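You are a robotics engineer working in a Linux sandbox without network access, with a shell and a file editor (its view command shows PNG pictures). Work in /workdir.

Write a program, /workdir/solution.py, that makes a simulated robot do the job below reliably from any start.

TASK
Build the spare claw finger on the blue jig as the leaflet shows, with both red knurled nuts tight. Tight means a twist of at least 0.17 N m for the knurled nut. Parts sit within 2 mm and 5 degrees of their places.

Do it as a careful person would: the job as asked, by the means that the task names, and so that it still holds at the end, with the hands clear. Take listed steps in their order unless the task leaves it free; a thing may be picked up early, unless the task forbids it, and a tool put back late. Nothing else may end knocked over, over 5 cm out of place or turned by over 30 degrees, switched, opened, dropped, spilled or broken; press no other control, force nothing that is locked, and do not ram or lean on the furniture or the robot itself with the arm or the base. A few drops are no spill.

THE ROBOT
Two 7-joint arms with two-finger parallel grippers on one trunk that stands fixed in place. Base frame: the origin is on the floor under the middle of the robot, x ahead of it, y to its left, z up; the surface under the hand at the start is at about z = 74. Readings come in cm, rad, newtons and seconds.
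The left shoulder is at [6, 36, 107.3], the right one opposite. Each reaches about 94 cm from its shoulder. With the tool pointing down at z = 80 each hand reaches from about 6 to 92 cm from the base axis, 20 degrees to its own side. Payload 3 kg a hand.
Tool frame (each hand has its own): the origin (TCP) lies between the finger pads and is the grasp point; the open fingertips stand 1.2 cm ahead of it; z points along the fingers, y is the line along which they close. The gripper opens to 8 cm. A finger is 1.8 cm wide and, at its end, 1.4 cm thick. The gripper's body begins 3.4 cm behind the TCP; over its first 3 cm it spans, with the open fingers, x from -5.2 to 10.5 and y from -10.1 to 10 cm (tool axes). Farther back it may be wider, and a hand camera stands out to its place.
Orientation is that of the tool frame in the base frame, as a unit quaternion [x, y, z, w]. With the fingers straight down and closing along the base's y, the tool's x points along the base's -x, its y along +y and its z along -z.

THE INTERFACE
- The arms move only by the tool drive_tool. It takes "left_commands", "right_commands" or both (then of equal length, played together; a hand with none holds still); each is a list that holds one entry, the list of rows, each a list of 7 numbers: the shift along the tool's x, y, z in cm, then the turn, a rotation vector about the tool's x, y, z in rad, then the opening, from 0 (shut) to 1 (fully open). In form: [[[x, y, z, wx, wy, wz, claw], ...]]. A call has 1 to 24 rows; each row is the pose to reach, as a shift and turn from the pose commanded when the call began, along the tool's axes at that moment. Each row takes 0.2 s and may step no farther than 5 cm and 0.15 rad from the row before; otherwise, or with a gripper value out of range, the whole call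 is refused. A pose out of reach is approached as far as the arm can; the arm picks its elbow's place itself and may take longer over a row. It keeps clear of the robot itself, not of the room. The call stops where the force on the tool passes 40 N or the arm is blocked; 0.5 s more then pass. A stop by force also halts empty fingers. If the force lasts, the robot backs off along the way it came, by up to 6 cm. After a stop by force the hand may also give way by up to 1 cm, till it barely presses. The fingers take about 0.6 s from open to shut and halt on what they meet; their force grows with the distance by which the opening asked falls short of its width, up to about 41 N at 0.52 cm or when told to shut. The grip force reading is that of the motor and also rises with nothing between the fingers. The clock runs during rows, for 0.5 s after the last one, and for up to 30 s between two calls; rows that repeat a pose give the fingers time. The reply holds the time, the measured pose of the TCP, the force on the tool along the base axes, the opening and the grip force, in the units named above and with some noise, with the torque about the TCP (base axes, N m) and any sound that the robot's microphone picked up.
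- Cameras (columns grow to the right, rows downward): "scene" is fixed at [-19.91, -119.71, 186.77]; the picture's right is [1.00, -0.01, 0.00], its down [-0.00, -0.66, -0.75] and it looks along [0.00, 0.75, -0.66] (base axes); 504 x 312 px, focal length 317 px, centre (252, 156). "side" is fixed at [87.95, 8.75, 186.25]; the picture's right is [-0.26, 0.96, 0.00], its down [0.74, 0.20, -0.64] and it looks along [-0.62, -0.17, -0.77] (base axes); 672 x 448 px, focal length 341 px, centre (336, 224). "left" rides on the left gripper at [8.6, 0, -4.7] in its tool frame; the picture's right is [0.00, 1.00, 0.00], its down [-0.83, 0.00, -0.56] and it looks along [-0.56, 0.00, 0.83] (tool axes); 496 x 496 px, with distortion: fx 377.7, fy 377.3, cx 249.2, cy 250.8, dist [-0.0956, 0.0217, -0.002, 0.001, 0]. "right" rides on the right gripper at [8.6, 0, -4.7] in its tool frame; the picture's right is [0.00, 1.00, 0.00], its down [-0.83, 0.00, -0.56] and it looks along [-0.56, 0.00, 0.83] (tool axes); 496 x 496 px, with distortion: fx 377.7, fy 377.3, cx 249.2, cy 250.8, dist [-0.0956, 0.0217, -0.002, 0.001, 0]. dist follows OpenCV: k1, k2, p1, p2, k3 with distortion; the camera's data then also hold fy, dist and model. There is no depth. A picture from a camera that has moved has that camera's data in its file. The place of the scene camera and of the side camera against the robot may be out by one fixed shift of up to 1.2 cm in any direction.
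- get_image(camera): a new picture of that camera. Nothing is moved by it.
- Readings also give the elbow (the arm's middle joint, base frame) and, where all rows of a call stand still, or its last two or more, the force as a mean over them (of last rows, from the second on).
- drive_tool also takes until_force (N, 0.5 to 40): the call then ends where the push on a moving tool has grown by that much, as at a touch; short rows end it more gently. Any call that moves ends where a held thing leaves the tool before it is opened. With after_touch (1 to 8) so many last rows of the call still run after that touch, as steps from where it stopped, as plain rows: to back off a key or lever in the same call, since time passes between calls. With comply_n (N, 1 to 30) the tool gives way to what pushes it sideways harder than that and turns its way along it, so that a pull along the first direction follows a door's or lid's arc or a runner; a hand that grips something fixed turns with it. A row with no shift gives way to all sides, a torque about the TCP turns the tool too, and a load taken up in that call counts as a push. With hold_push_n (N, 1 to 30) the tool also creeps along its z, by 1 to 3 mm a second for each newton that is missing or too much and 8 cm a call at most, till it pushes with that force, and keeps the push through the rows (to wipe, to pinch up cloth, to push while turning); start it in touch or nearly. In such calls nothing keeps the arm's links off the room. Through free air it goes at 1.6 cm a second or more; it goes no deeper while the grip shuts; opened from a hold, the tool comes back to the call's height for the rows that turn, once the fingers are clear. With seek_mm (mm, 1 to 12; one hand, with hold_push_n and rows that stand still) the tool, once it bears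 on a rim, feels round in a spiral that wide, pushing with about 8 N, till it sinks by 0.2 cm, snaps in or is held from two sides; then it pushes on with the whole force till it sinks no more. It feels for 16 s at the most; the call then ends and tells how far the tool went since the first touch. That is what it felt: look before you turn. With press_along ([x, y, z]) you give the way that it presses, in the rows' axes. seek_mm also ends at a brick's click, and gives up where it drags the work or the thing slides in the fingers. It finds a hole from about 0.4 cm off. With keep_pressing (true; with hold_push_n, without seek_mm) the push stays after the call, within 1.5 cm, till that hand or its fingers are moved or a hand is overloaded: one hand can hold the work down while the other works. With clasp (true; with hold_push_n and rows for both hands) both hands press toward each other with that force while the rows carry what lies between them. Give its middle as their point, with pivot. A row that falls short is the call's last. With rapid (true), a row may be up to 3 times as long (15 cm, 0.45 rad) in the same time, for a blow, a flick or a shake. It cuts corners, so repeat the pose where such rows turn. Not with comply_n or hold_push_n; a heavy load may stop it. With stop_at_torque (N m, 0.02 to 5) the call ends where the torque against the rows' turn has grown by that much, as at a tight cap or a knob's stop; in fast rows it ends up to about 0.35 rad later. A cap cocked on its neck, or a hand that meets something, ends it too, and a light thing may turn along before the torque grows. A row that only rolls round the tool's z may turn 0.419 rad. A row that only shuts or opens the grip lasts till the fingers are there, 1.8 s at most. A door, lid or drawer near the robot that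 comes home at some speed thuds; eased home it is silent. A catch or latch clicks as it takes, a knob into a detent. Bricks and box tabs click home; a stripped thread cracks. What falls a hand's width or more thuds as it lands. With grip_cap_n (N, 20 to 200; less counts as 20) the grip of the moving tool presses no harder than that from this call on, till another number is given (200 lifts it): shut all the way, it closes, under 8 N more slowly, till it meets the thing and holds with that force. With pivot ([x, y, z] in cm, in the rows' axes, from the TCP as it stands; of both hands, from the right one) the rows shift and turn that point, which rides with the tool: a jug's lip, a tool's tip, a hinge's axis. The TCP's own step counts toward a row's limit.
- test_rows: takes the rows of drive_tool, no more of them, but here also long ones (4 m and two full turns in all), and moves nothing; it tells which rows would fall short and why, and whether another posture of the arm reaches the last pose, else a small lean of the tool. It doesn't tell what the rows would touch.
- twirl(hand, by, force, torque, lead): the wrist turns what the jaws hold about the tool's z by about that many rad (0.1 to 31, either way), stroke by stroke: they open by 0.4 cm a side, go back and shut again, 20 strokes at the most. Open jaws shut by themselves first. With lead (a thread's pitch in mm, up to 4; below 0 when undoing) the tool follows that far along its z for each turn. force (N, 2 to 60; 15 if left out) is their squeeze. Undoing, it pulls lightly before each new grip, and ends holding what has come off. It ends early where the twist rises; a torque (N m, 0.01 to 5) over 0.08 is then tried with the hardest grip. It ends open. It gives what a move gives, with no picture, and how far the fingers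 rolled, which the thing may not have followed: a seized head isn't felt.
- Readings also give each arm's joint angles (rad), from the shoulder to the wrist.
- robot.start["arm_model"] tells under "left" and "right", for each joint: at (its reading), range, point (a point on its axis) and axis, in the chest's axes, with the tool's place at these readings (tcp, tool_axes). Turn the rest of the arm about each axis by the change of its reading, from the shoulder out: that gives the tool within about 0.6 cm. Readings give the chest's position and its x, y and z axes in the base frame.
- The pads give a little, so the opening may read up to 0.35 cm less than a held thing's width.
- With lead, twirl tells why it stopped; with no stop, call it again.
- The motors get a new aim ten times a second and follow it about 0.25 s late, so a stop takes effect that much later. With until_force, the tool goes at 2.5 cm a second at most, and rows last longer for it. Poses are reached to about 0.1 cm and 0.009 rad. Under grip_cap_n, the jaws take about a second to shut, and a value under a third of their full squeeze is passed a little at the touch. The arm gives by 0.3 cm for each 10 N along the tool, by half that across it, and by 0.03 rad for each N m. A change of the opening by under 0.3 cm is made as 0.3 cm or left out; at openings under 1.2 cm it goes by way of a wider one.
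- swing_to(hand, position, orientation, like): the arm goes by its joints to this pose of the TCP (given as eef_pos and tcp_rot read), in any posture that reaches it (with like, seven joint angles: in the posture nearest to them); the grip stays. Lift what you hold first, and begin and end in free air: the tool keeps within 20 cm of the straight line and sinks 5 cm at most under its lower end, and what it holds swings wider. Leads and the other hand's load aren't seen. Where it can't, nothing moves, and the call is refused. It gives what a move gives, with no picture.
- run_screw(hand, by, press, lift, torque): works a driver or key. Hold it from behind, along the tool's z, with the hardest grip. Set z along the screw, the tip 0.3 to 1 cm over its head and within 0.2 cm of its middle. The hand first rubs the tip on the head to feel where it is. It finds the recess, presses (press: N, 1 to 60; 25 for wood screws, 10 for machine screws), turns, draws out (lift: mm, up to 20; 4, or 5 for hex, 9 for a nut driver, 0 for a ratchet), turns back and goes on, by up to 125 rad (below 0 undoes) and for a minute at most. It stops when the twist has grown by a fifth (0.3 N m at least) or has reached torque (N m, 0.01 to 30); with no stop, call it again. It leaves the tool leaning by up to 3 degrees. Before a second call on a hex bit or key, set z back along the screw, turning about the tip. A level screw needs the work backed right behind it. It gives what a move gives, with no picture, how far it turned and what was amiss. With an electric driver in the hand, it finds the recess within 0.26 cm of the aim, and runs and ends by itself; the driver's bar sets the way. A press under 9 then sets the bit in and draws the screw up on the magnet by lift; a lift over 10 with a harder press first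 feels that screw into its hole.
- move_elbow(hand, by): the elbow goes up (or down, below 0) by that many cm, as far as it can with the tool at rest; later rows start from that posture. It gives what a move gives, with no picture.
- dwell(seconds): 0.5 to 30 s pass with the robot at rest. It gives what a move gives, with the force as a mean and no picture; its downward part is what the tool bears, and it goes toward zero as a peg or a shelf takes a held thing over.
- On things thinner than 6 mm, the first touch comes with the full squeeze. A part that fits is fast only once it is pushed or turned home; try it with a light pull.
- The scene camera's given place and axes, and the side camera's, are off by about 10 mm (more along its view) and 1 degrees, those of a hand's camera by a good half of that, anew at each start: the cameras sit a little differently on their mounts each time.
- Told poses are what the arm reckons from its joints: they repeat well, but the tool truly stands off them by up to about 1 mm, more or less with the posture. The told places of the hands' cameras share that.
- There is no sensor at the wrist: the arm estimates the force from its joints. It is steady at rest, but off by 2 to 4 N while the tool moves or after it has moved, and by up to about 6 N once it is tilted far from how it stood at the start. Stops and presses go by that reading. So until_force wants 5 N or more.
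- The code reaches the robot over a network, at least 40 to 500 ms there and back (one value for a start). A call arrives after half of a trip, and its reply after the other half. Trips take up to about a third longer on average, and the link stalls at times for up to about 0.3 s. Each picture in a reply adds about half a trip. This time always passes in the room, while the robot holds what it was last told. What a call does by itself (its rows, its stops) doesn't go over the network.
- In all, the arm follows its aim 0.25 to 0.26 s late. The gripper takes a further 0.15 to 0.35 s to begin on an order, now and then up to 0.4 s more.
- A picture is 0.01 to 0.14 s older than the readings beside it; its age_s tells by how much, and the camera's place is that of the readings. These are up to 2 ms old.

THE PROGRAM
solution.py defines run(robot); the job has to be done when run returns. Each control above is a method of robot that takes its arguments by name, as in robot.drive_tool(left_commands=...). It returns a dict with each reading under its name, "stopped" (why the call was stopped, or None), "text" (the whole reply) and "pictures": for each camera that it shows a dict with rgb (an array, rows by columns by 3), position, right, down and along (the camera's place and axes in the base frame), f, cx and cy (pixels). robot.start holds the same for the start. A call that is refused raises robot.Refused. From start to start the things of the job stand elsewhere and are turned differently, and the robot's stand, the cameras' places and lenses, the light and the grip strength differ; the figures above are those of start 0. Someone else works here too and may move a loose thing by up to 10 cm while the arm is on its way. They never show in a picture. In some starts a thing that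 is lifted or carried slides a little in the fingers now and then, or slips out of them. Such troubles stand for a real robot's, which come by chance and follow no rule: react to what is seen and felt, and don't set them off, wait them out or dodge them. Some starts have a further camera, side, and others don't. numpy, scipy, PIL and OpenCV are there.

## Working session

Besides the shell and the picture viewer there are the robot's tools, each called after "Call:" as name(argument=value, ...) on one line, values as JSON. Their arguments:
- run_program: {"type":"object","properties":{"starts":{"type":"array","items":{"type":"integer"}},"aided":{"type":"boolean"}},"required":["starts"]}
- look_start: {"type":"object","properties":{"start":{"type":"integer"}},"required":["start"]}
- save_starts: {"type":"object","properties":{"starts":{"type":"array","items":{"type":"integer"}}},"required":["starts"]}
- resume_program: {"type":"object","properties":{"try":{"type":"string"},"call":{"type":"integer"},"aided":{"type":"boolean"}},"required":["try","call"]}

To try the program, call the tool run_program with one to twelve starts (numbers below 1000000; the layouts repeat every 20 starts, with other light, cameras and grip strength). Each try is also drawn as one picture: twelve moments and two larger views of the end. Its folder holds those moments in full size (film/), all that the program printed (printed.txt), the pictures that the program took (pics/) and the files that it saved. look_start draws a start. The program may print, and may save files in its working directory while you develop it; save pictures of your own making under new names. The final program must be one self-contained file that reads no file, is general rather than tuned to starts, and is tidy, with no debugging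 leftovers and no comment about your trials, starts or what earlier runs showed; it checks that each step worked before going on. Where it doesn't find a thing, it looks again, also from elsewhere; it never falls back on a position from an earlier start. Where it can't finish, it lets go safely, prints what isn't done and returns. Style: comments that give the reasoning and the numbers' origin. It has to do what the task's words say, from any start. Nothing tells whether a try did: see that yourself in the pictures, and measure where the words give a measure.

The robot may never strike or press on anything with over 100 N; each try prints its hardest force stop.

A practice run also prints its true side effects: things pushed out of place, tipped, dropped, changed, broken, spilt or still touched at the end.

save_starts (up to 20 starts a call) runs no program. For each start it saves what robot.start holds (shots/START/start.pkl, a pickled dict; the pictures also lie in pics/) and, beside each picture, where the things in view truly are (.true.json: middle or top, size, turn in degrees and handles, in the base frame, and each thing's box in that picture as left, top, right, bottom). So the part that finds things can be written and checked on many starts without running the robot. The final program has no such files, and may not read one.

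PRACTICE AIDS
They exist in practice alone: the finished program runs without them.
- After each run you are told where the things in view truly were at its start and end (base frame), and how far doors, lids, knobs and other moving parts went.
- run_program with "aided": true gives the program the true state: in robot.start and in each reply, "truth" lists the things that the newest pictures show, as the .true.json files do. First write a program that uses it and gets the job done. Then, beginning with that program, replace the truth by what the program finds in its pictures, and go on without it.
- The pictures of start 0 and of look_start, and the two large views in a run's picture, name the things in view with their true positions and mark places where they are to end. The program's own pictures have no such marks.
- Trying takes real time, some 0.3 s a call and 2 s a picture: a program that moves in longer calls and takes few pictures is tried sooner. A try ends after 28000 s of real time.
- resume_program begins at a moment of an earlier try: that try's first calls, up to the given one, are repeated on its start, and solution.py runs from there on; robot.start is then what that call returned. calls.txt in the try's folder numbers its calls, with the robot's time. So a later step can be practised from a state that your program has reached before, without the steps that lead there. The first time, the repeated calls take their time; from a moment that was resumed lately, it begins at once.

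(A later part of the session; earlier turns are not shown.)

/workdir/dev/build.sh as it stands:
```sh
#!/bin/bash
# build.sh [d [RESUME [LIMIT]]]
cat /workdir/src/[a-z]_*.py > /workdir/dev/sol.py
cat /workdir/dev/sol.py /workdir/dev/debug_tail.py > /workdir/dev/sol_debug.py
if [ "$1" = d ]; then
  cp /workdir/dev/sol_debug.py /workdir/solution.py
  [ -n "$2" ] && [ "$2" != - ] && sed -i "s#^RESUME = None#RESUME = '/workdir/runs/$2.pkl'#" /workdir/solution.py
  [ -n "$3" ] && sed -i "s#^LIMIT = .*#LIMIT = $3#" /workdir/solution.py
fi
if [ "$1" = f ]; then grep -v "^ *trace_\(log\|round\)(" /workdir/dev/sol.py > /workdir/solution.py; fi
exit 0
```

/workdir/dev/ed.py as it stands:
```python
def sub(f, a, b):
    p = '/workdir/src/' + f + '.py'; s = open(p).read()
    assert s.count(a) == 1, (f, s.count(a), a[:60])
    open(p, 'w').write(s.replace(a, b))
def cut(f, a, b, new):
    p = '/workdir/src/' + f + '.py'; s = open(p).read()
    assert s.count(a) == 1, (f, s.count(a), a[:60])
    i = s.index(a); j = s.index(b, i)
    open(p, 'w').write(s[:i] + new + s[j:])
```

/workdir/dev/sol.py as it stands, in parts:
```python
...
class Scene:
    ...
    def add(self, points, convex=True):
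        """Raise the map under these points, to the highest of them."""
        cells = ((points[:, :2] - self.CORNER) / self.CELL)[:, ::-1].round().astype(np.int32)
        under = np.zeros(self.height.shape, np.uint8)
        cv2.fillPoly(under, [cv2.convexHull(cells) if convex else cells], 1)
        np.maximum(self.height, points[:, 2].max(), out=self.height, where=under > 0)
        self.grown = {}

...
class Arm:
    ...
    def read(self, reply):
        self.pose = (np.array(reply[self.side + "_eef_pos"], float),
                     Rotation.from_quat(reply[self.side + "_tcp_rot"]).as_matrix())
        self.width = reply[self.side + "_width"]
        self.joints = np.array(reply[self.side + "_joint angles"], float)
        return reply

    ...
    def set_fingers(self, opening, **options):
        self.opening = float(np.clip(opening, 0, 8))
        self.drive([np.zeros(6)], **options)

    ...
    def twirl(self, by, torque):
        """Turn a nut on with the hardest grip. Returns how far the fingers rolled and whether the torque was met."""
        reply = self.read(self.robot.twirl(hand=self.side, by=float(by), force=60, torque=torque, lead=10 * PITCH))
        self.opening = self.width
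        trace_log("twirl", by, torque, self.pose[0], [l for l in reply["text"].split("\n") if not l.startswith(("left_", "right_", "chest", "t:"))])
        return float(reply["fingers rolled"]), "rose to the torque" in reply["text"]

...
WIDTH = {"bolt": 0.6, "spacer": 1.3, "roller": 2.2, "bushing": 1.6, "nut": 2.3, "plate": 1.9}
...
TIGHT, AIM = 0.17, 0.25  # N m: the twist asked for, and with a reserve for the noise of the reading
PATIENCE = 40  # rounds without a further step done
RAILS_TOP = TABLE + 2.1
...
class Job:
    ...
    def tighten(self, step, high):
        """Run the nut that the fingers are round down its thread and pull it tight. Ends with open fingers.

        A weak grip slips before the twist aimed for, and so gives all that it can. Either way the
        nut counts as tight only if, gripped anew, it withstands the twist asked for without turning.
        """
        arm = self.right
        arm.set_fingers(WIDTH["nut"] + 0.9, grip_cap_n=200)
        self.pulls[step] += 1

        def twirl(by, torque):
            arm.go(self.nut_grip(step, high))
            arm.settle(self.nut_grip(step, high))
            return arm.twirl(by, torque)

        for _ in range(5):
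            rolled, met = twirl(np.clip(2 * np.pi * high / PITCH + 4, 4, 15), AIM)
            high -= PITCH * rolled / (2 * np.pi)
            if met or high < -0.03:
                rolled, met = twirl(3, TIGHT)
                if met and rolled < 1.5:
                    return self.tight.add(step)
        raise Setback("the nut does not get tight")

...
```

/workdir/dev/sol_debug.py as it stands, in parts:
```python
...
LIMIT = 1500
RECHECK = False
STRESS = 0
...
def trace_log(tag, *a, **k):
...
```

Call:
resume_program(try="028_start61", call=397, aided=true)

```text
start 61: the program ran to its end; ended at 903 s after 71 calls; force stops 0; side effects: none; picture: runs/036_start61/film.png
truly, at the start (base frame, cm): finger plate middle [49.8, 33.1, 76.3], turned -72.0 degrees; black spacer middle [63.4, -28.5, 74.7], turned -164.0 degrees; finger plate middle [57.8, 35.7, 76.3], turned -72.0 degrees; pivot bushing middle [56.8, -21.3, 76.5], turned 176.0 degrees; grip roller middle [65.9, -7.9, 75.3], turned -114.0 degrees; knurled nut middle [65.3, -16.8, 75.9], turned -84.0 degrees; finger jig middle [58.5, 7.0, 75.2], turned -90.0 degrees; plate board middle [54.0, 34.0, 75.0], turned -72.0 degrees; bolt board middle [56.9, -16.5, 75.1], turned -103.0 degrees; claw finger leaflet middle [86.6, 6.7, 87.3], turned -99.0 degrees; towel middle [86.2, -26.3, 76.4], its own corners [[91.3, -27.2, 74.1], [94.1, -19.0, 76.4], [90.7, -19.7, 76.6], [75.8, -32.6, 74.1]], 22% lying open
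truly, at the end (base frame, cm): finger plate middle [58.0, 7.4, 79.0], turned -90.0 degrees; finger plate middle [58.0, 7.4, 76.6], turned -90.0 degrees; black spacer middle [59.3, -0.6, 77.8], turned 119.0 degrees; pivot bushing middle [56.7, 15.5, 77.8], turned 155.0 degrees; grip roller middle [56.9, 0.1, 77.8], turned 37.0 degrees; knurled nut middle [59.3, -0.6, 79.9], turned -103.0 degrees; finger jig middle [58.5, 7.0, 75.2], turned -90.0 degrees; bolt board middle [56.9, -16.4, 75.1], turned -103.0 degrees; claw finger leaflet middle [86.6, 6.7, 87.3], turned -99.0 degrees; folded team t-shirt middle [54.0, 62.7, 77.1], turned -89.0 degrees; plate board middle [54.0, 34.0, 75.0], turned -72.0 degrees; folded team t-shirt middle [54.8, 63.2, 75.0], turned -91.0 degrees; towel middle [86.2, -26.3, 76.4], its own corners [[91.3, -27.2, 74.1], [94.1, -19.0, 76.4], [90.7, -19.7, 76.6], [75.8, -32.6, 74.1]], 22% lying open
twirl 4 0.25 F 0.0 Mz -0.02 j7 2.06 ['fingers rolled: 3.997'] [('finge', -90.0), ('knurl', 10.0), ('finge', -90.0)]
twirl 3 0.05 F 0.1 Mz -0.05 j7 -0.82 ['fingers rolled: 0.559', 'stopped: the twist at the wris'] [('finge', -90.0), ('knurl', -36.0), ('finge', -90.0)]
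twirl 3 0.1 F 0.1 Mz -0.26 j7 -1.12 ['fingers rolled: 0.035', 'stopped: the twist at the wris'] [('finge', -90.0), ('knurl', -54.0), ('finge', -90.0)]
twirl 3 0.14 F 0.1 Mz 0.02 j7 -1.26 ['fingers rolled: 0.035', 'stopped: the twist at the wris'] [('finge', -90.0), ('knurl', -66.0), ('finge', -90.0)]
twirl 3 0.17 F 0.1 Mz -0.03 j7 -1.31 ['fingers rolled: 0.035', 'stopped: the twist at the wris'] [('finge', -90.0), ('knurl', -74.0), ('finge', -90.0)]
twirl 3 0.2 F 0.0 Mz 0.06 j7 -1.24 ['fingers rolled: 0.035', 'stopped: the twist at the wris'] [('finge', -90.0), ('knurl', -76.0), ('finge', -90.0)]
twirl 3 0.23 F 0.0 Mz 0.02 j7 -1.09 ['fingers rolled: 0.314', 'stopped: the twist at the wris'] [('finge', -90.0), ('knurl', -80.0), ('finge', -90.0)]
twirl 3 0.26 F 0.0 Mz -0.06 j7 0.81 ['fingers rolled: 3.002'] [('finge', -91.0), ('knurl', -96.0), ('finge', -90.0)]
twirl 3 0.3 F 0.0 Mz -0.16 j7 1.46 ['fingers rolled: 3.002'] [('finge', -91.0), ('knurl', -98.0), ('finge', -90.0)]
twirl 3 0.35 F 0.0 Mz -0.12 j7 1.54 ['fingers rolled: 3.002'] [('finge', -91.0), ('knurl', -100.0), ('finge', -90.0)]
twirl 3 0.35 F 0.0 Mz -0.14 j7 1.54 ['fingers rolled: 3.002'] [('finge', -91.0), ('knurl', -102.0), ('finge', -90.0)]
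twirl 3 0.35 F 0.1 Mz -0.27 j7 1.54 ['fingers rolled: 3.002'] [('finge', -91.0), ('knurl', -103.0), ('finge', -90.0)]
  roll 0.4 0.17 F 36.0 Mz 0.07 j7 -1.07 ['stopped in row 3 (right hand):'] 
  open F 0.1 Mz 0.08 j7 -1.07 [] [('finge', -90.0), ('knurl', -102.0), ('finge', -90.0)]
  roll 0.4 0.25 F 35.7 Mz -0.01 j7 -1.35 ['stopped in row 5 (right hand):'] 
  open F 0.1 Mz -0.05 j7 -1.35 [] [('finge', -90.0), ('knurl', -103.0), ('finge', -90.0)]
  roll 0.4 0.3 F 37.2 Mz 0.16 j7 -1.24 ['stopped in row 13 (right hand)'] 
  open F 0.1 Mz 0.14 j7 -1.24 [] [('finge', -91.0), ('knurl', -104.0), ('finge', -90.0)]
  roll 0.4 0.35 F 35.8 Mz 0.04 j7 -1.28 ['stopped in row 11 (right hand)'] 
  open F 0.0 Mz 0.05 j7 -1.28 [] [('finge', -90.0), ('knurl', -103.0), ('finge', -90.0)]
```

```bash
cd /workdir/dev; cat > e6.py <<'EOF'
from ed import *
sub('g_arm', '''        self.width = reply[self.side + "_width"]
''', '''        self.width, self.squeeze = reply[self.side + "_width"], reply[self.side + "_finger_force"]
''')
sub('i_job', '''PATIENCE = 40 ''', '''SLIP = 0.008  # N m for each newton of squeeze: the twist at which the pads slip on the knurl
PATIENCE = 40 ''')
cut('i_job', '''        A weak grip slips before the twist aimed for''', '''        self.pulls[step] += 1''', '''        The nut counts as tight only if, gripped anew, it withstands a twist without turning. Of a
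        twist near that of slipping the wrist reads only 70 % for sure. So with a weak grip the proof
        is made with less, and then the nut is pulled at until the pads have slipped again and again.
        """
        arm = self.right
        arm.set_fingers(0, grip_cap_n=200)
        most = SLIP * arm.squeeze
        trace_log("squeeze", arm.squeeze)
        arm.set_fingers(WIDTH["nut"] + 0.9)
''')
sub('i_job', '''                rolled, met = twirl(3, TIGHT)
                if met and rolled < 1.5:
                    return self.tight.add(step)
''', '''                rolled, withstood = twirl(3, min(TIGHT, 0.7 * most))
                if withstood and rolled < 1.5 and most > TIGHT:
                    for _ in range(3):
                        met = met or twirl(4, AIM)[1]
                    return self.tight.add(step)
''')
EOF
python e6.py; ./build.sh d - 3500; sed -i 's/^RECHECK = False/RECHECK = False/' ../solution.py; sed -n '/def tighten/,/does not get tight/p' ../solution.py
```

```text
    def tighten(self, step, high):
        """Run the nut that the fingers are round down its thread and pull it tight. Ends with open fingers.

        The nut counts as tight only if, gripped anew, it withstands a twist without turning. Of a
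        twist near that of slipping the wrist reads only 70 % for sure. So with a weak grip the proof
        is made with less, and then the nut is pulled at until the pads have slipped again and again.
        """
        arm = self.right
        arm.set_fingers(0, grip_cap_n=200)
        most = SLIP * arm.squeeze
        trace_log("squeeze", arm.squeeze)
        arm.set_fingers(WIDTH["nut"] + 0.9)
        self.pulls[step] += 1

        def twirl(by, torque):
            arm.go(self.nut_grip(step, high))
            arm.settle(self.nut_grip(step, high))
            return arm.twirl(by, torque)

        for _ in range(5):
            rolled, met = twirl(np.clip(2 * np.pi * high / PITCH + 4, 4, 15), AIM)
            high -= PITCH * rolled / (2 * np.pi)
            if met or high < -0.03:
                rolled, withstood = twirl(3, min(TIGHT, 0.7 * most))
                if withstood and rolled < 1.5 and most > TIGHT:
                    for _ in range(3):
                        met = met or twirl(4, AIM)[1]
                    return self.tight.add(step)
        raise Setback("the nut does not get tight")
```

```bash
cd /workdir; ls; ls src dev | head -80; wc -l solution.py; grep -n "def tighten" -A60 src/i_job.py
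```

```text
dev
dump.py
mont.py
pics
runs
shots
solution.py
src
src_023
src_024
src_028
src_031
src_033
start0
dev:
a.png
acc.pkl
base0.py
base1.py
big.pkl
bigba.py
bigba2.py
bolts_held.pkl
build.sh
cal.pkl
col.py
collect1.py
crops.py
data.py
dbg.py
debug_tail.py
e1.py
e2.py
e3.py
e4.py
e5.py
e6.py
ed.py
grey.py
lg.sh
lint.py
maps.py
meas.py
meas2.py
mont.py
o1
o2
obs.pkl
shape.py
sol.py
sol_debug.py
sol_old.py
t1.py
t10.py
t11.py
t12.py
t2.py
t3.py
t4.py
t5.py
t6.py
t7.py
t8.py
t9.py
tb1.py
tb2.py
tb3.py
tb4.py
tb5.py
tcal.py
tfit.py
tgrip.py
tlog.py
tmc.py
tmc2.py
tplate.py
truth.py
tsurvey.py
tsurvey2.py
vis0.py
zoomk.py

src:
a_head.py
b_view.py
c_maps.py
d_jig.py
e_parts.py
f_scene.py
g_arm.py
h_grip.py
i_job.py
2100 solution.py
520:    def tighten(self, step, high):
521-        """Run the nut that the fingers are round down its thread and pull it tight. Ends with open fingers.
522-
523-        The nut counts as tight only if, gripped anew, it withstands a twist without turning. Of a
524-        twist near that of slipping the wrist reads only 70 % for sure. So with a weak grip the proof
525-        is made with less, and then the nut is pulled at until the pads have slipped again and again.
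526-        """
527-        arm = self.right
528-        arm.set_fingers(0, grip_cap_n=200)
529-        most = SLIP * arm.squeeze
530-        trace_log("squeeze", arm.squeeze)
531-        arm.set_fingers(WIDTH["nut"] + 0.9)
532-        self.pulls[step] += 1
533-
534-        def twirl(by, torque):
535-            arm.go(self.nut_grip(step, high))
536-            arm.settle(self.nut_grip(step, high))
537-            return arm.twirl(by, torque)
538-
539-        for _ in range(5):
540-            rolled, met = twirl(np.clip(2 * np.pi * high / PITCH + 4, 4, 15), AIM)
541-            high -= PITCH * rolled / (2 * np.pi)
542-            if met or high < -0.03:
543-                rolled, withstood = twirl(3, min(TIGHT, 0.7 * most))
544-                if withstood and rolled < 1.5 and most > TIGHT:
545-                    for _ in range(3):
546-                        met = met or twirl(4, AIM)[1]
547-                    return self.tight.add(step)
548-        raise Setback("the nut does not get tight")
549-
550-    def build_part(self, step):
551-        """One round for a small part: it is built in, or brought into a state from which it can be."""
552-        then = self.pick(*self.locate(STEPS[step][0]))
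553-        if then == BUILD:
554-            self.insert(step)
555-        elif then == PASS:
556-            self.hand_over()
557-            self.put_down(self.left)
558-        else:
559-            self.put_down(self.right)
560-
561-    # -- the plates ---------------------------------------------------------
562-    def plates_round(self, area):
563-        """The plates near a place that are not built in."""
564-        middle = self.jig[0] + area
565-        views = self.views_from(self.use(self.left), [viewpoint(middle, np.radians(yaw), 32, pitch)
566-                                                      for yaw, pitch in ((0, 0.2), (-90, 0.4))])
567-        self.clutter.note(views, self.jig)
568-        return [pose for pose in find_plates(views, middle, 22)
569-                if all(np.linalg.norm(pose[0] - seat[0]) > 0.35 for _, seat in self.built())]
570-
571-    def take_plate(self, pose):
572-        """Take the plate that was seen at this pose by its bar, as deep as the room under it allows."""
573-        arm, views = self.use(self.left), []
574-        self.plates = [other for other in self.plates if other is not pose]
575-        scene, arm.opening = self.scene(), WIDTH["plate"] + 1.8
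576-
577-        def tool_over(plate, yaw):
578-            tool = placed(plate, PLATE_GRIP), plate[1] @ upright_tool(yaw)
579-            return raised(tool, max(0, 0.08 - scene.room(placed(tool, hand_points(arm.opening)[len(BODY):]), 0.2)))
580-
```

Call:
run_program(starts=[108,102,104,103,110,111], aided=true)

```text
start 108: the program ran to its end; ended at 1149 s after 527 calls; force stops 0; side effects: none; picture: runs/037_start108/film.png
truly, at the start (base frame, cm): hex bolt middle [59.0, 1.7, 77.1], turned 74.0 degrees; finger plate middle [50.0, 45.1, 76.3], turned -89.0 degrees; black spacer middle [48.5, -13.3, 76.1], turned -122.0 degrees; hex bolt middle [48.2, -4.0, 77.1], turned -77.0 degrees; finger plate middle [58.4, 45.2, 76.3], turned -89.0 degrees; black spacer middle [58.1, -21.6, 75.0], turned -2.0 degrees; pivot bushing middle [44.1, -3.7, 76.5], turned 146.0 degrees; grip roller middle [55.3, -6.7, 76.4], turned 107.0 degrees; knurled nut middle [48.5, 4.6, 74.7], turned 39.0 degrees; plate board middle [54.3, 44.8, 75.0], turned -89.0 degrees; finger jig middle [53.5, 17.0, 75.2], turned -90.0 degrees; bolt board middle [52.2, -6.8, 75.1], turned -81.0 degrees; claw finger leaflet middle [82.2, 17.3, 87.3], turned -105.0 degrees; team t-shirt middle [78.5, 55.8, 76.6], its own corners (two of the hem, then the upper outer ends) [[84.0, 58.1, 74.6], [81.4, 53.5, 74.2], [77.6, 59.2, 74.1], [78.6, 41.2, 74.7]], the middle of its top edge [74.5, 52.0, 74.2], 20% lying open; towel middle [81.2, -16.3, 76.4], its own corners [[86.3, -17.1, 74.1], [89.2, -9.0, 76.4], [85.7, -9.7, 76.6], [70.8, -22.6, 74.1]], 22% lying open
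truly, at the end (base frame, cm): finger plate middle [53.0, 17.4, 79.0], turned -90.0 degrees; black spacer middle [54.3, 9.4, 77.8], turned -127.0 degrees; finger plate middle [53.0, 17.4, 76.6], turned -90.0 degrees; black spacer middle [54.5, 22.7, 77.8], turned -8.0 degrees; pivot bushing middle [51.7, 25.5, 77.8], turned 150.0 degrees; grip roller middle [51.9, 10.1, 77.8], turned 112.0 degrees; knurled nut middle [54.3, 9.4, 79.9], turned -92.0 degrees; knurled nut middle [54.5, 22.7, 79.9], turned -175.0 degrees; folded team t-shirt middle [48.9, 72.7, 77.1], turned -89.0 degrees; plate board middle [54.3, 44.8, 75.0], turned -89.0 degrees; folded team t-shirt middle [49.8, 73.2, 75.0], turned -91.0 degrees; bolt board middle [52.2, -6.8, 75.1], turned -81.0 degrees; team t-shirt middle [78.5, 55.8, 76.6], its own corners (two of the hem, then the upper outer ends) [[84.0, 58.1, 74.6], [81.4, 53.5, 74.2], [77.6, 59.2, 74.1], [78.6, 41.2, 74.7]], the middle of its top edge [74.5, 52.0, 74.2], 20% lying open
1149 The finger is built and both nuts are tight.

start 102: the program ran to its end; ended at 1621 s after 805 calls; force stops 0; side effects: none; picture: runs/037_start102/film.png
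truly, at the start (base frame, cm): hex bolt middle [48.2, -15.8, 77.1], turned -9.0 degrees; finger plate middle [46.3, 38.4, 76.3], turned -82.0 degrees; black spacer middle [45.3, -21.6, 75.0], turned 156.0 degrees; hex bolt middle [58.2, -8.2, 77.1], turned -118.0 degrees; finger plate middle [54.7, 39.6, 76.3], turned -82.0 degrees; black spacer middle [60.8, -24.8, 75.0], turned -168.0 degrees; pivot bushing middle [59.4, -16.2, 76.5], turned -76.0 degrees; grip roller middle [50.2, -0.8, 75.1], turned -177.0 degrees; knurled nut middle [45.5, -5.3, 75.0], turned 171.0 degrees; knurled nut middle [61.9, -2.5, 75.0], turned 83.0 degrees; finger jig middle [58.5, 12.0, 75.2], turned -90.0 degrees; plate board middle [50.7, 38.6, 75.0], turned -82.0 degrees; bolt board middle [55.5, -12.5, 75.1], turned -90.0 degrees; claw finger leaflet middle [88.2, 12.5, 87.3], turned -96.0 degrees
truly, at the end (base frame, cm): hex bolt middle [59.5, 17.7, 78.0], turned -35.0 degrees; finger plate middle [58.0, 12.4, 79.0], turned -90.0 degrees; black spacer middle [59.3, 4.4, 77.8], turned 152.0 degrees; hex bolt middle [59.3, 4.4, 78.0], turned -158.0 degrees; finger plate middle [58.0, 12.4, 76.6], turned -90.0 degrees; black spacer middle [59.5, 17.7, 77.8], turned -108.0 degrees; pivot bushing middle [56.7, 20.5, 77.8], turned -75.0 degrees; grip roller middle [56.9, 5.1, 77.8], turned -58.0 degrees; knurled nut middle [59.5, 17.7, 79.9], turned 169.0 degrees; knurled nut middle [59.3, 4.4, 79.9], turned 7.0 degrees; plate board middle [50.6, 38.6, 75.0], turned -82.0 degrees; folded team t-shirt middle [53.9, 67.7, 77.1], turned -89.0 degrees; folded team t-shirt middle [54.8, 68.2, 75.0], turned -91.0 degrees; bolt board middle [55.5, -12.5, 75.1], turned -90.0 degrees
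1621 The finger is built and both nuts are tight.

start 104: the program ran to its end; ended at 1203 s after 660 calls; force stops 0; side effects: none; picture: runs/037_start104/film.png
truly, at the start (base frame, cm): hex bolt middle [44.0, -17.0, 74.4], turned -82.0 degrees; finger plate middle [50.4, 30.9, 76.3], turned -107.0 degrees; black spacer middle [65.8, -30.8, 75.0], turned 21.0 degrees; hex bolt middle [52.1, -16.6, 77.1], turned 12.0 degrees; finger plate middle [58.4, 28.4, 76.3], turned -107.0 degrees; black spacer middle [55.7, -34.2, 75.0], turned -118.0 degrees; pivot bushing middle [65.7, -15.5, 75.2], turned -101.0 degrees; grip roller middle [47.8, -26.6, 76.4], turned -180.0 degrees; knurled nut middle [58.0, -24.2, 75.9], turned 82.0 degrees; knurled nut middle [52.1, -24.7, 75.8], turned 103.0 degrees; plate board middle [54.4, 29.3, 75.0], turned -107.0 degrees; finger jig middle [58.5, 2.0, 75.2], turned -90.0 degrees; claw finger leaflet middle [85.3, 1.2, 87.3], turned -83.0 degrees; bolt board middle [55.5, -22.5, 75.1], turned -90.0 degrees; team t-shirt middle [83.5, 40.8, 76.6], its own corners (two of the hem, then the upper outer ends) [[89.0, 43.1, 74.6], [86.4, 38.4, 74.2], [82.6, 44.2, 74.1], [83.7, 26.2, 74.7]], the middle of its top edge [79.5, 37.0, 74.2], 20% lying open; towel middle [86.2, -31.3, 76.4], its own corners [[91.3, -32.2, 74.1], [94.1, -24.0, 76.4], [90.7, -24.7, 76.6], [75.8, -37.6, 74.1]], 22% lying open
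truly, at the end (base frame, cm): hex bolt middle [59.5, 7.7, 78.0], turned 87.0 degrees; finger plate middle [58.0, 2.4, 76.6], turned -90.0 degrees; black spacer middle [59.5, 7.7, 77.8], turned 28.0 degrees; hex bolt middle [59.3, -5.6, 78.0], turned 22.0 degrees; finger plate middle [58.0, 2.4, 79.0], turned -90.0 degrees; black spacer middle [59.3, -5.6, 77.8], turned -39.0 degrees; pivot bushing middle [56.7, 10.5, 77.8], turned -160.0 degrees; grip roller middle [56.9, -4.9, 77.8], turned 73.0 degrees; knurled nut middle [59.5, 7.7, 79.9], turned 71.0 degrees; knurled nut middle [59.3, -5.6, 79.9], turned 88.0 degrees; folded team t-shirt middle [54.0, 57.7, 77.1], turned -89.0 degrees; plate board middle [54.4, 29.3, 75.0], turned -107.0 degrees; folded team t-shirt middle [54.8, 58.2, 75.0], turned -91.0 degrees; bolt board middle [55.5, -22.5, 75.1], turned -90.0 degrees
1203 The finger is built and both nuts are tight.

start 103: the program ran to its end; ended at 1046 s after 499 calls; force stops 0; side effects: none; picture: runs/037_start103/film.png
truly, at the start (base frame, cm): hex bolt middle [67.0, -16.9, 74.4], turned -91.0 degrees; finger plate middle [54.8, 29.8, 76.3], turned -98.0 degrees; black spacer middle [44.4, -31.3, 75.0], turned -66.0 degrees; hex bolt middle [67.1, -25.8, 74.4], turned 165.0 degrees; finger plate middle [63.2, 28.7, 76.3], turned -98.0 degrees; black spacer middle [47.8, -33.0, 75.0], turned -77.0 degrees; pivot bushing middle [46.7, -14.4, 76.5], turned 7.0 degrees; grip roller middle [58.6, -23.7, 76.4], turned -13.0 degrees; knurled nut middle [47.0, -26.7, 75.8], turned 142.0 degrees; knurled nut middle [50.8, -18.6, 75.8], turned -143.0 degrees; plate board middle [59.1, 28.8, 75.0], turned -98.0 degrees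; finger jig middle [58.5, 2.0, 75.2], turned -90.0 degrees; bolt board middle [55.5, -22.5, 75.1], turned -90.0 degrees; team t-shirt middle [83.5, 40.8, 76.6], its own corners (two of the hem, then the upper outer ends) [[89.0, 43.1, 74.6], [86.4, 38.5, 74.2], [82.6, 44.2, 74.1], [83.6, 26.2, 74.7]], the middle of its top edge [79.5, 37.0, 74.2], 20% lying open; claw finger leaflet middle [91.1, 1.2, 87.3], turned -80.0 degrees; folded team t-shirt middle [53.9, 57.7, 77.1], turned -89.0 degrees
truly, at the end (base frame, cm): hex bolt middle [59.5, 7.7, 78.0], turned -97.0 degrees; finger plate middle [57.9, 2.4, 76.6], turned -90.0 degrees; black spacer middle [59.4, 7.7, 77.8], turned -72.0 degrees; hex bolt middle [59.3, -5.6, 78.0], turned 23.0 degrees; finger plate middle [58.0, 2.4, 79.0], turned -90.0 degrees; pivot bushing middle [56.7, 10.5, 77.8], turned 8.0 degrees; grip roller middle [56.9, -4.9, 77.8], turned -7.0 degrees; knurled nut middle [59.3, -5.6, 79.9], turned 118.0 degrees; knurled nut middle [59.5, 7.7, 79.9], turned -149.0 degrees; folded team t-shirt middle [53.9, 57.7, 77.1], turned -89.0 degrees; folded team t-shirt middle [54.8, 58.2, 75.0], turned -91.0 degrees; bolt board middle [55.5, -22.5, 75.1], turned -90.0 degrees; plate board middle [59.1, 28.8, 75.0], turned -98.0 degrees
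1046 The finger is built and both nuts are tight.

start 110: the program ran to its end; ended at 1116 s after 556 calls; force stops 0; side effects: none; picture: runs/037_start110/film.png
truly, at the start (base frame, cm): hex bolt middle [58.5, -17.4, 77.1], turned -166.0 degrees; finger plate middle [54.4, 33.6, 76.3], turned -68.0 degrees; black spacer middle [53.0, -27.3, 75.0], turned -107.0 degrees; hex bolt middle [64.7, -19.0, 77.1], turned -56.0 degrees; finger plate middle [62.2, 36.8, 76.3], turned -68.0 degrees; black spacer middle [52.8, -31.9, 75.0], turned -152.0 degrees; knurled nut middle [50.2, -17.3, 75.8], turned -92.0 degrees; finger jig middle [58.5, 7.0, 75.2], turned -90.0 degrees; plate board middle [58.5, 34.8, 75.0], turned -68.0 degrees; claw finger leaflet middle [89.6, 6.2, 87.3], turned -92.0 degrees; bolt board middle [56.0, -17.6, 75.1], turned -92.0 degrees; team t-shirt middle [83.5, 45.8, 76.6], its own corners (two of the hem, then the upper outer ends) [[89.0, 48.1, 74.6], [86.4, 43.5, 74.2], [82.6, 49.2, 74.1], [83.6, 31.2, 74.7]], the middle of its top edge [79.5, 42.0, 74.2], 20% lying open; towel middle [86.2, -26.3, 76.4], its own corners [[91.3, -27.1, 74.1], [94.2, -19.0, 76.4], [90.7, -19.7, 76.6], [75.8, -32.6, 74.1]], 22% lying open
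truly, at the end (base frame, cm): finger plate middle [58.0, 7.4, 76.6], turned -90.0 degrees; black spacer middle [59.5, 12.7, 77.8], turned -14.0 degrees; finger plate middle [58.0, 7.4, 79.0], turned -90.0 degrees; black spacer middle [59.3, -0.6, 77.8], turned -157.0 degrees; pivot bushing middle [56.7, 15.5, 77.8], turned 73.0 degrees; grip roller middle [56.9, 0.1, 77.8], turned -126.0 degrees; knurled nut middle [59.5, 12.7, 79.9], turned -87.0 degrees; knurled nut middle [59.3, -0.6, 79.9], turned -117.0 degrees; folded team t-shirt middle [53.9, 62.7, 77.1], turned -89.0 degrees; folded team t-shirt middle [54.8, 63.2, 75.0], turned -91.0 degrees; plate board middle [58.5, 34.8, 75.0], turned -68.0 degrees; bolt board middle [56.0, -17.6, 75.1], turned -92.0 degrees
1116 The finger is built and both nuts are tight.

start 111: the program ran to its end; ended at 1239 s after 576 calls; force stops 0; side effects: none; picture: runs/037_start111/film.png
truly, at the start (base frame, cm): finger plate middle [51.4, 33.6, 76.3], turned -88.0 degrees; black spacer middle [55.9, -25.4, 76.1], turned 154.0 degrees; hex bolt middle [67.8, -5.6, 74.9], turned -82.0 degrees; finger plate middle [59.8, 33.8, 76.3], turned -88.0 degrees; black spacer middle [61.2, -32.5, 75.0], turned -61.0 degrees; pivot bushing middle [63.8, -21.1, 76.5], turned -88.0 degrees; grip roller middle [49.3, -16.9, 75.3], turned -98.0 degrees; knurled nut middle [53.7, -12.8, 75.8], turned -85.0 degrees; knurled nut middle [54.6, -17.1, 75.8], turned 10.0 degrees; bolt board middle [59.9, -17.9, 75.1], turned -85.0 degrees; plate board middle [55.7, 33.3, 75.0], turned -88.0 degrees; finger jig middle [63.5, 7.0, 75.2], turned -90.0 degrees
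truly, at the end (base frame, cm): hex bolt middle [64.5, 12.7, 78.0], turned 22.0 degrees; finger plate middle [63.0, 7.4, 76.6], turned -90.0 degrees; hex bolt middle [64.3, -0.6, 78.0], turned -157.0 degrees; finger plate middle [63.0, 7.4, 79.0], turned -90.0 degrees; black spacer middle [64.5, 12.7, 77.8], turned -55.0 degrees; pivot bushing middle [61.7, 15.5, 77.8], turned -91.0 degrees; grip roller middle [61.9, 0.1, 77.8], turned -97.0 degrees; knurled nut middle [64.5, 12.7, 79.9], turned -4.0 degrees; plate board middle [55.7, 33.3, 75.0], turned -88.0 degrees; folded team t-shirt middle [58.9, 62.7, 77.1], turned -89.0 degrees; folded team t-shirt middle [59.8, 63.2, 75.0], turned -91.0 degrees; bolt board middle [59.9, -17.9, 75.1], turned -85.0 degrees
1238 The finger is built and both nuts are tight.
```

```bash
cd /workdir; for s in 108 102 104 103 110 111; do echo == $s; grep -nE "squeeze|twirl|etback|SETBACK" runs/037_start$s/log.txt | cut -c1-220 | head -30; cat runs/037_start$s/printed.txt | cut -c1-200 | head -10; done
```

```text
== 108
111: 497.1 squeeze: 24.80 
112: 561.1 twirl: 15.00 0.25 [54.24  9.43 81.07] ['fingers rolled: 14.992', 'strokes: 6'] 
113: 621.3 twirl: 15.00 0.25 [54.22  9.4  80.8 ] ['fingers rolled: 14.992', 'strokes: 6'] 
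114: 662.7 twirl: 9.10 0.25 [54.25  9.43 80.73] ['fingers rolled: 9.093', 'strokes: 4'] 
115: 682.3 twirl: 3 0.14 [54.29  9.45 80.75] ['fingers rolled: 0.035', 'strokes: 2', 'stopped: the twist at the wrist rose to the torque asked for'] 
116: 695.8 twirl: 4 0.25 [54.27  9.5  80.7 ] ['fingers rolled: 3.997', 'strokes: 2'] 
117: 718.0 twirl: 4 0.25 [54.29  9.41 80.73] ['fingers rolled: 3.997', 'strokes: 2'] 
118: 738.6 twirl: 4 0.25 [54.28  9.44 80.73] ['fingers rolled: 3.997', 'strokes: 2'] 
124: 762.0 Setback: the nut is not where it was seen
143: 884.6 squeeze: 25.00 
144: 949.5 twirl: 15.00 0.25 [54.41 22.62 81.03] ['fingers rolled: 14.992', 'strokes: 6'] 
145:1009.2 twirl: 15.00 0.25 [54.46 22.77 80.8 ] ['fingers rolled: 14.992', 'strokes: 6'] 
146:1047.2 twirl: 9.10 0.25 [54.52 22.74 80.74] ['fingers rolled: 9.093', 'strokes: 4'] 
147:1069.1 twirl: 3 0.14 [54.55 22.71 80.77] ['fingers rolled: 0.035', 'strokes: 2', 'stopped: the twist at the wrist rose to the torque asked for'] 
148:1091.4 twirl: 4 0.25 [54.51 22.71 80.74] ['fingers rolled: 3.997', 'strokes: 3'] 
149:1115.2 twirl: 4 0.25 [54.5  22.7  80.72] ['fingers rolled: 3.997', 'strokes: 3'] 
150:1138.1 twirl: 4 0.25 [54.5  22.78 80.72] ['fingers rolled: 3.997', 'strokes: 3'] 
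1149 The finger is built and both nuts are tight.
== 102
104: 479.2 Setback: the roller does not go in
124: 559.4 Setback: the roller does not go in
144: 643.0 Setback: the roller does not go in
164: 728.9 Setback: the roller does not go in
227:1002.8 squeeze: 35.10 
228:1068.5 twirl: 15.00 0.25 [59.25  4.41 81.03] ['fingers rolled: 14.992', 'strokes: 6'] 
229:1128.9 twirl: 15.00 0.25 [59.27  4.48 80.85] ['fingers rolled: 14.992', 'strokes: 6'] 
230:1182.5 twirl: 9.10 0.25 [59.27  4.42 80.76] ['fingers rolled: 9.093', 'strokes: 6'] 
231:1196.2 twirl: 3 0.17 [59.35  4.4  80.67] ['fingers rolled: 0.035', 'strokes: 2', 'stopped: the twist at the wrist rose to the torque asked for'] 
232:1219.4 twirl: 4 0.25 [59.25  4.47 80.72] ['fingers rolled: 3.997', 'strokes: 3'] 
233:1239.1 twirl: 4 0.25 [59.29  4.43 80.71] ['fingers rolled: 3.997', 'strokes: 2'] 
234:1260.0 twirl: 4 0.25 [59.25  4.49 80.73] ['fingers rolled: 3.997', 'strokes: 2'] 
253:1350.7 squeeze: 35.20 
254:1416.5 twirl: 15.00 0.25 [59.42 17.73 81.2 ] ['fingers rolled: 14.992', 'strokes: 6'] 
255:1476.4 twirl: 15.00 0.25 [59.49 17.78 80.77] ['fingers rolled: 14.992', 'strokes: 6'] 
256:1516.2 twirl: 9.10 0.25 [59.57 17.84 80.72] ['fingers rolled: 9.093', 'strokes: 4'] 
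257:1536.1 twirl: 3 0.17 [59.54 17.72 80.74] ['fingers rolled: 0.314', 'strokes: 2', 'stopped: the twist at the wrist rose to the torque asked for'] 
258:1559.4 twirl: 4 0.25 [59.47 17.86 80.75] ['fingers rolled: 3.997', 'strokes: 3'] 
259:1585.5 twirl: 4 0.25 [59.5  17.77 80.78] ['fingers rolled: 3.997', 'strokes: 3'] 
260:1608.6 twirl: 4 0.25 [59.53 17.72 80.76] ['fingers rolled: 3.997', 'strokes: 3'] 
1621 The finger is built and both nuts are tight.
== 104
77: 358.5 Setback: the roller has been moved
106: 505.3 Setback: the right hand did not get where it was sent
155: 730.2 Setback: the right hand did not get where it was sent
168: 793.6 squeeze: 31.30 
169: 858.1 twirl: 15.00 0.25 [59.28 -5.59 81.01] ['fingers rolled: 14.992', 'strokes: 6'] 
170: 918.2 twirl: 15.00 0.25 [59.26 -5.55 80.9 ] ['fingers rolled: 14.992', 'strokes: 6'] 
171: 952.4 twirl: 9.10 0.25 [59.34 -5.57 80.72] ['fingers rolled: 5.672', 'strokes: 4', 'stopped: the twist at the wrist rose to the torque asked for'] 
172: 968.6 twirl: 3 0.17 [59.31 -5.54 80.71] ['fingers rolled: 0.035', 'strokes: 2', 'stopped: the twist at the wrist rose to the torque asked for'] 
184:1016.7 squeeze: 31.20 
185:1080.3 twirl: 15.00 0.25 [59.44  7.65 81.04] ['fingers rolled: 14.992', 'strokes: 6'] 
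186:1142.0 twirl: 15.00 0.25 [59.48  7.75 80.82] ['fingers rolled: 14.992', 'strokes: 6'] 
187:1175.8 twirl: 9.10 0.25 [59.54  7.74 80.71] ['fingers rolled: 5.236', 'strokes: 4', 'stopped: the twist at the wrist rose to the torque asked for'] 
188:1191.8 twirl: 3 0.17 [59.49  7.71 80.74] ['fingers rolled: 0.017', 'strokes: 2', 'stopped: the twist at the wrist rose to the torque asked for'] 
1203 The finger is built and both nuts are tight.
== 103
126: 632.8 squeeze: 42.80 
127: 696.0 twirl: 15.00 0.25 [59.32 -5.64 81.11] ['fingers rolled: 14.992', 'strokes: 6'] 
128: 756.0 twirl: 15.00 0.25 [59.24 -5.63 80.79] ['fingers rolled: 14.992', 'strokes: 6'] 
129: 789.5 twirl: 9.10 0.25 [59.31 -5.64 80.8 ] ['fingers rolled: 4.974', 'strokes: 4', 'stopped: the twist at the wrist rose to the torque asked for'] 
130: 805.6 twirl: 3 0.17 [59.37 -5.73 80.73] ['fingers rolled: 0.035', 'strokes: 2', 'stopped: the twist at the wrist rose to the torque asked for'] 
142: 856.9 squeeze: 42.00 
143: 921.0 twirl: 15.00 0.25 [59.55  7.61 81.17] ['fingers rolled: 14.992', 'strokes: 6'] 
144: 981.8 twirl: 15.00 0.25 [59.51  7.52 80.85] ['fingers rolled: 14.992', 'strokes: 6'] 
145:1017.2 twirl: 9.10 0.25 [59.56  7.67 80.72] ['fingers rolled: 5.253', 'strokes: 4', 'stopped: the twist at the wrist rose to the torque asked for'] 
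146:1033.7 twirl: 3 0.17 [59.56  7.59 80.69] ['fingers rolled: 0.035', 'strokes: 2', 'stopped: the twist at the wrist rose to the torque asked for'] 
1046 The finger is built and both nuts are tight.
== 110
62: 302.0 Setback: the roller is not where it was seen
123: 629.4 squeeze: 41.20 
124: 693.2 twirl: 15.00 0.25 [59.22 -0.54 81.23] ['fingers rolled: 14.992', 'strokes: 6'] 
125: 752.9 twirl: 15.00 0.25 [59.26 -0.6  80.85] ['fingers rolled: 14.992', 'strokes: 6'] 
126: 787.0 twirl: 9.10 0.25 [59.28 -0.55 80.78] ['fingers rolled: 6.144', 'strokes: 4', 'stopped: the twist at the wrist rose to the torque asked for'] 
127: 803.8 twirl: 3 0.17 [59.38 -0.65 80.74] ['fingers rolled: 0.035', 'strokes: 2', 'stopped: the twist at the wrist rose to the torque asked for'] 
151: 920.7 squeeze: 41.40 
152: 986.1 twirl: 15.00 0.25 [59.43 12.87 81.17] ['fingers rolled: 14.992', 'strokes: 6'] 
153:1045.8 twirl: 15.00 0.25 [59.33 12.81 80.97] ['fingers rolled: 14.992', 'strokes: 6'] 
154:1079.0 twirl: 9.10 0.25 [59.44 12.86 80.76] ['fingers rolled: 4.974', 'strokes: 4', 'stopped: the twist at the wrist rose to the torque asked for'] 
155:1096.3 twirl: 3 0.17 [59.36 12.84 80.69] ['fingers rolled: 0.035', 'strokes: 2', 'stopped: the twist at the wrist rose to the torque asked for'] 
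1116 The finger is built and both nuts are tight.
== 111
13: 107.8 Setback: the fingers shut to 0.97 cm, which is not the bolt's width
138: 682.2 squeeze: 24.20 
139: 745.9 twirl: 15.00 0.25 [64.26 -0.61 81.13] ['fingers rolled: 14.992', 'strokes: 6'] 
140: 805.7 twirl: 15.00 0.25 [64.31 -0.64 80.9 ] ['fingers rolled: 14.992', 'strokes: 6'] 
141: 846.1 twirl: 9.10 0.25 [64.29 -0.6  80.74] ['fingers rolled: 9.093', 'strokes: 4'] 
142: 864.9 twirl: 3 0.14 [64.28 -0.61 80.77] ['fingers rolled: 0.035', 'strokes: 2', 'stopped: the twist at the wrist rose to the torque asked for'] 
143: 878.1 twirl: 4 0.25 [64.23 -0.55 80.72] ['fingers rolled: 3.997', 'strokes: 2'] 
144: 898.5 twirl: 4 0.25 [64.28 -0.65 80.76] ['fingers rolled: 3.997', 'strokes: 2'] 
145: 920.0 twirl: 4 0.25 [64.25 -0.52 80.67] ['fingers rolled: 3.997', 'strokes: 2'] 
157: 973.5 squeeze: 23.80 
158:1037.3 twirl: 15.00 0.25 [64.56 12.67 81.21] ['fingers rolled: 14.992', 'strokes: 6'] 
159:1096.8 twirl: 15.00 0.25 [64.44 12.65 80.94] ['fingers rolled: 14.992', 'strokes: 6'] 
160:1135.6 twirl: 9.10 0.25 [64.43 12.72 80.76] ['fingers rolled: 9.093', 'strokes: 4'] 
161:1154.8 twirl: 3 0.13 [64.5  12.73 80.79] ['fingers rolled: 0.035', 'strokes: 2', 'stopped: the twist at the wrist rose to the torque asked for'] 
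162:1180.5 twirl: 4 0.25 [64.51 12.65 80.79] ['fingers rolled: 3.997', 'strokes: 3'] 
163:1203.3 twirl: 4 0.25 [64.53 12.56 80.71] ['fingers rolled: 3.997', 'strokes: 3'] 
164:1226.8 twirl: 4 0.25 [64.53 12.59 80.73] ['fingers rolled: 3.997', 'strokes: 3'] 
1238 The finger is built and both nuts are tight.
```

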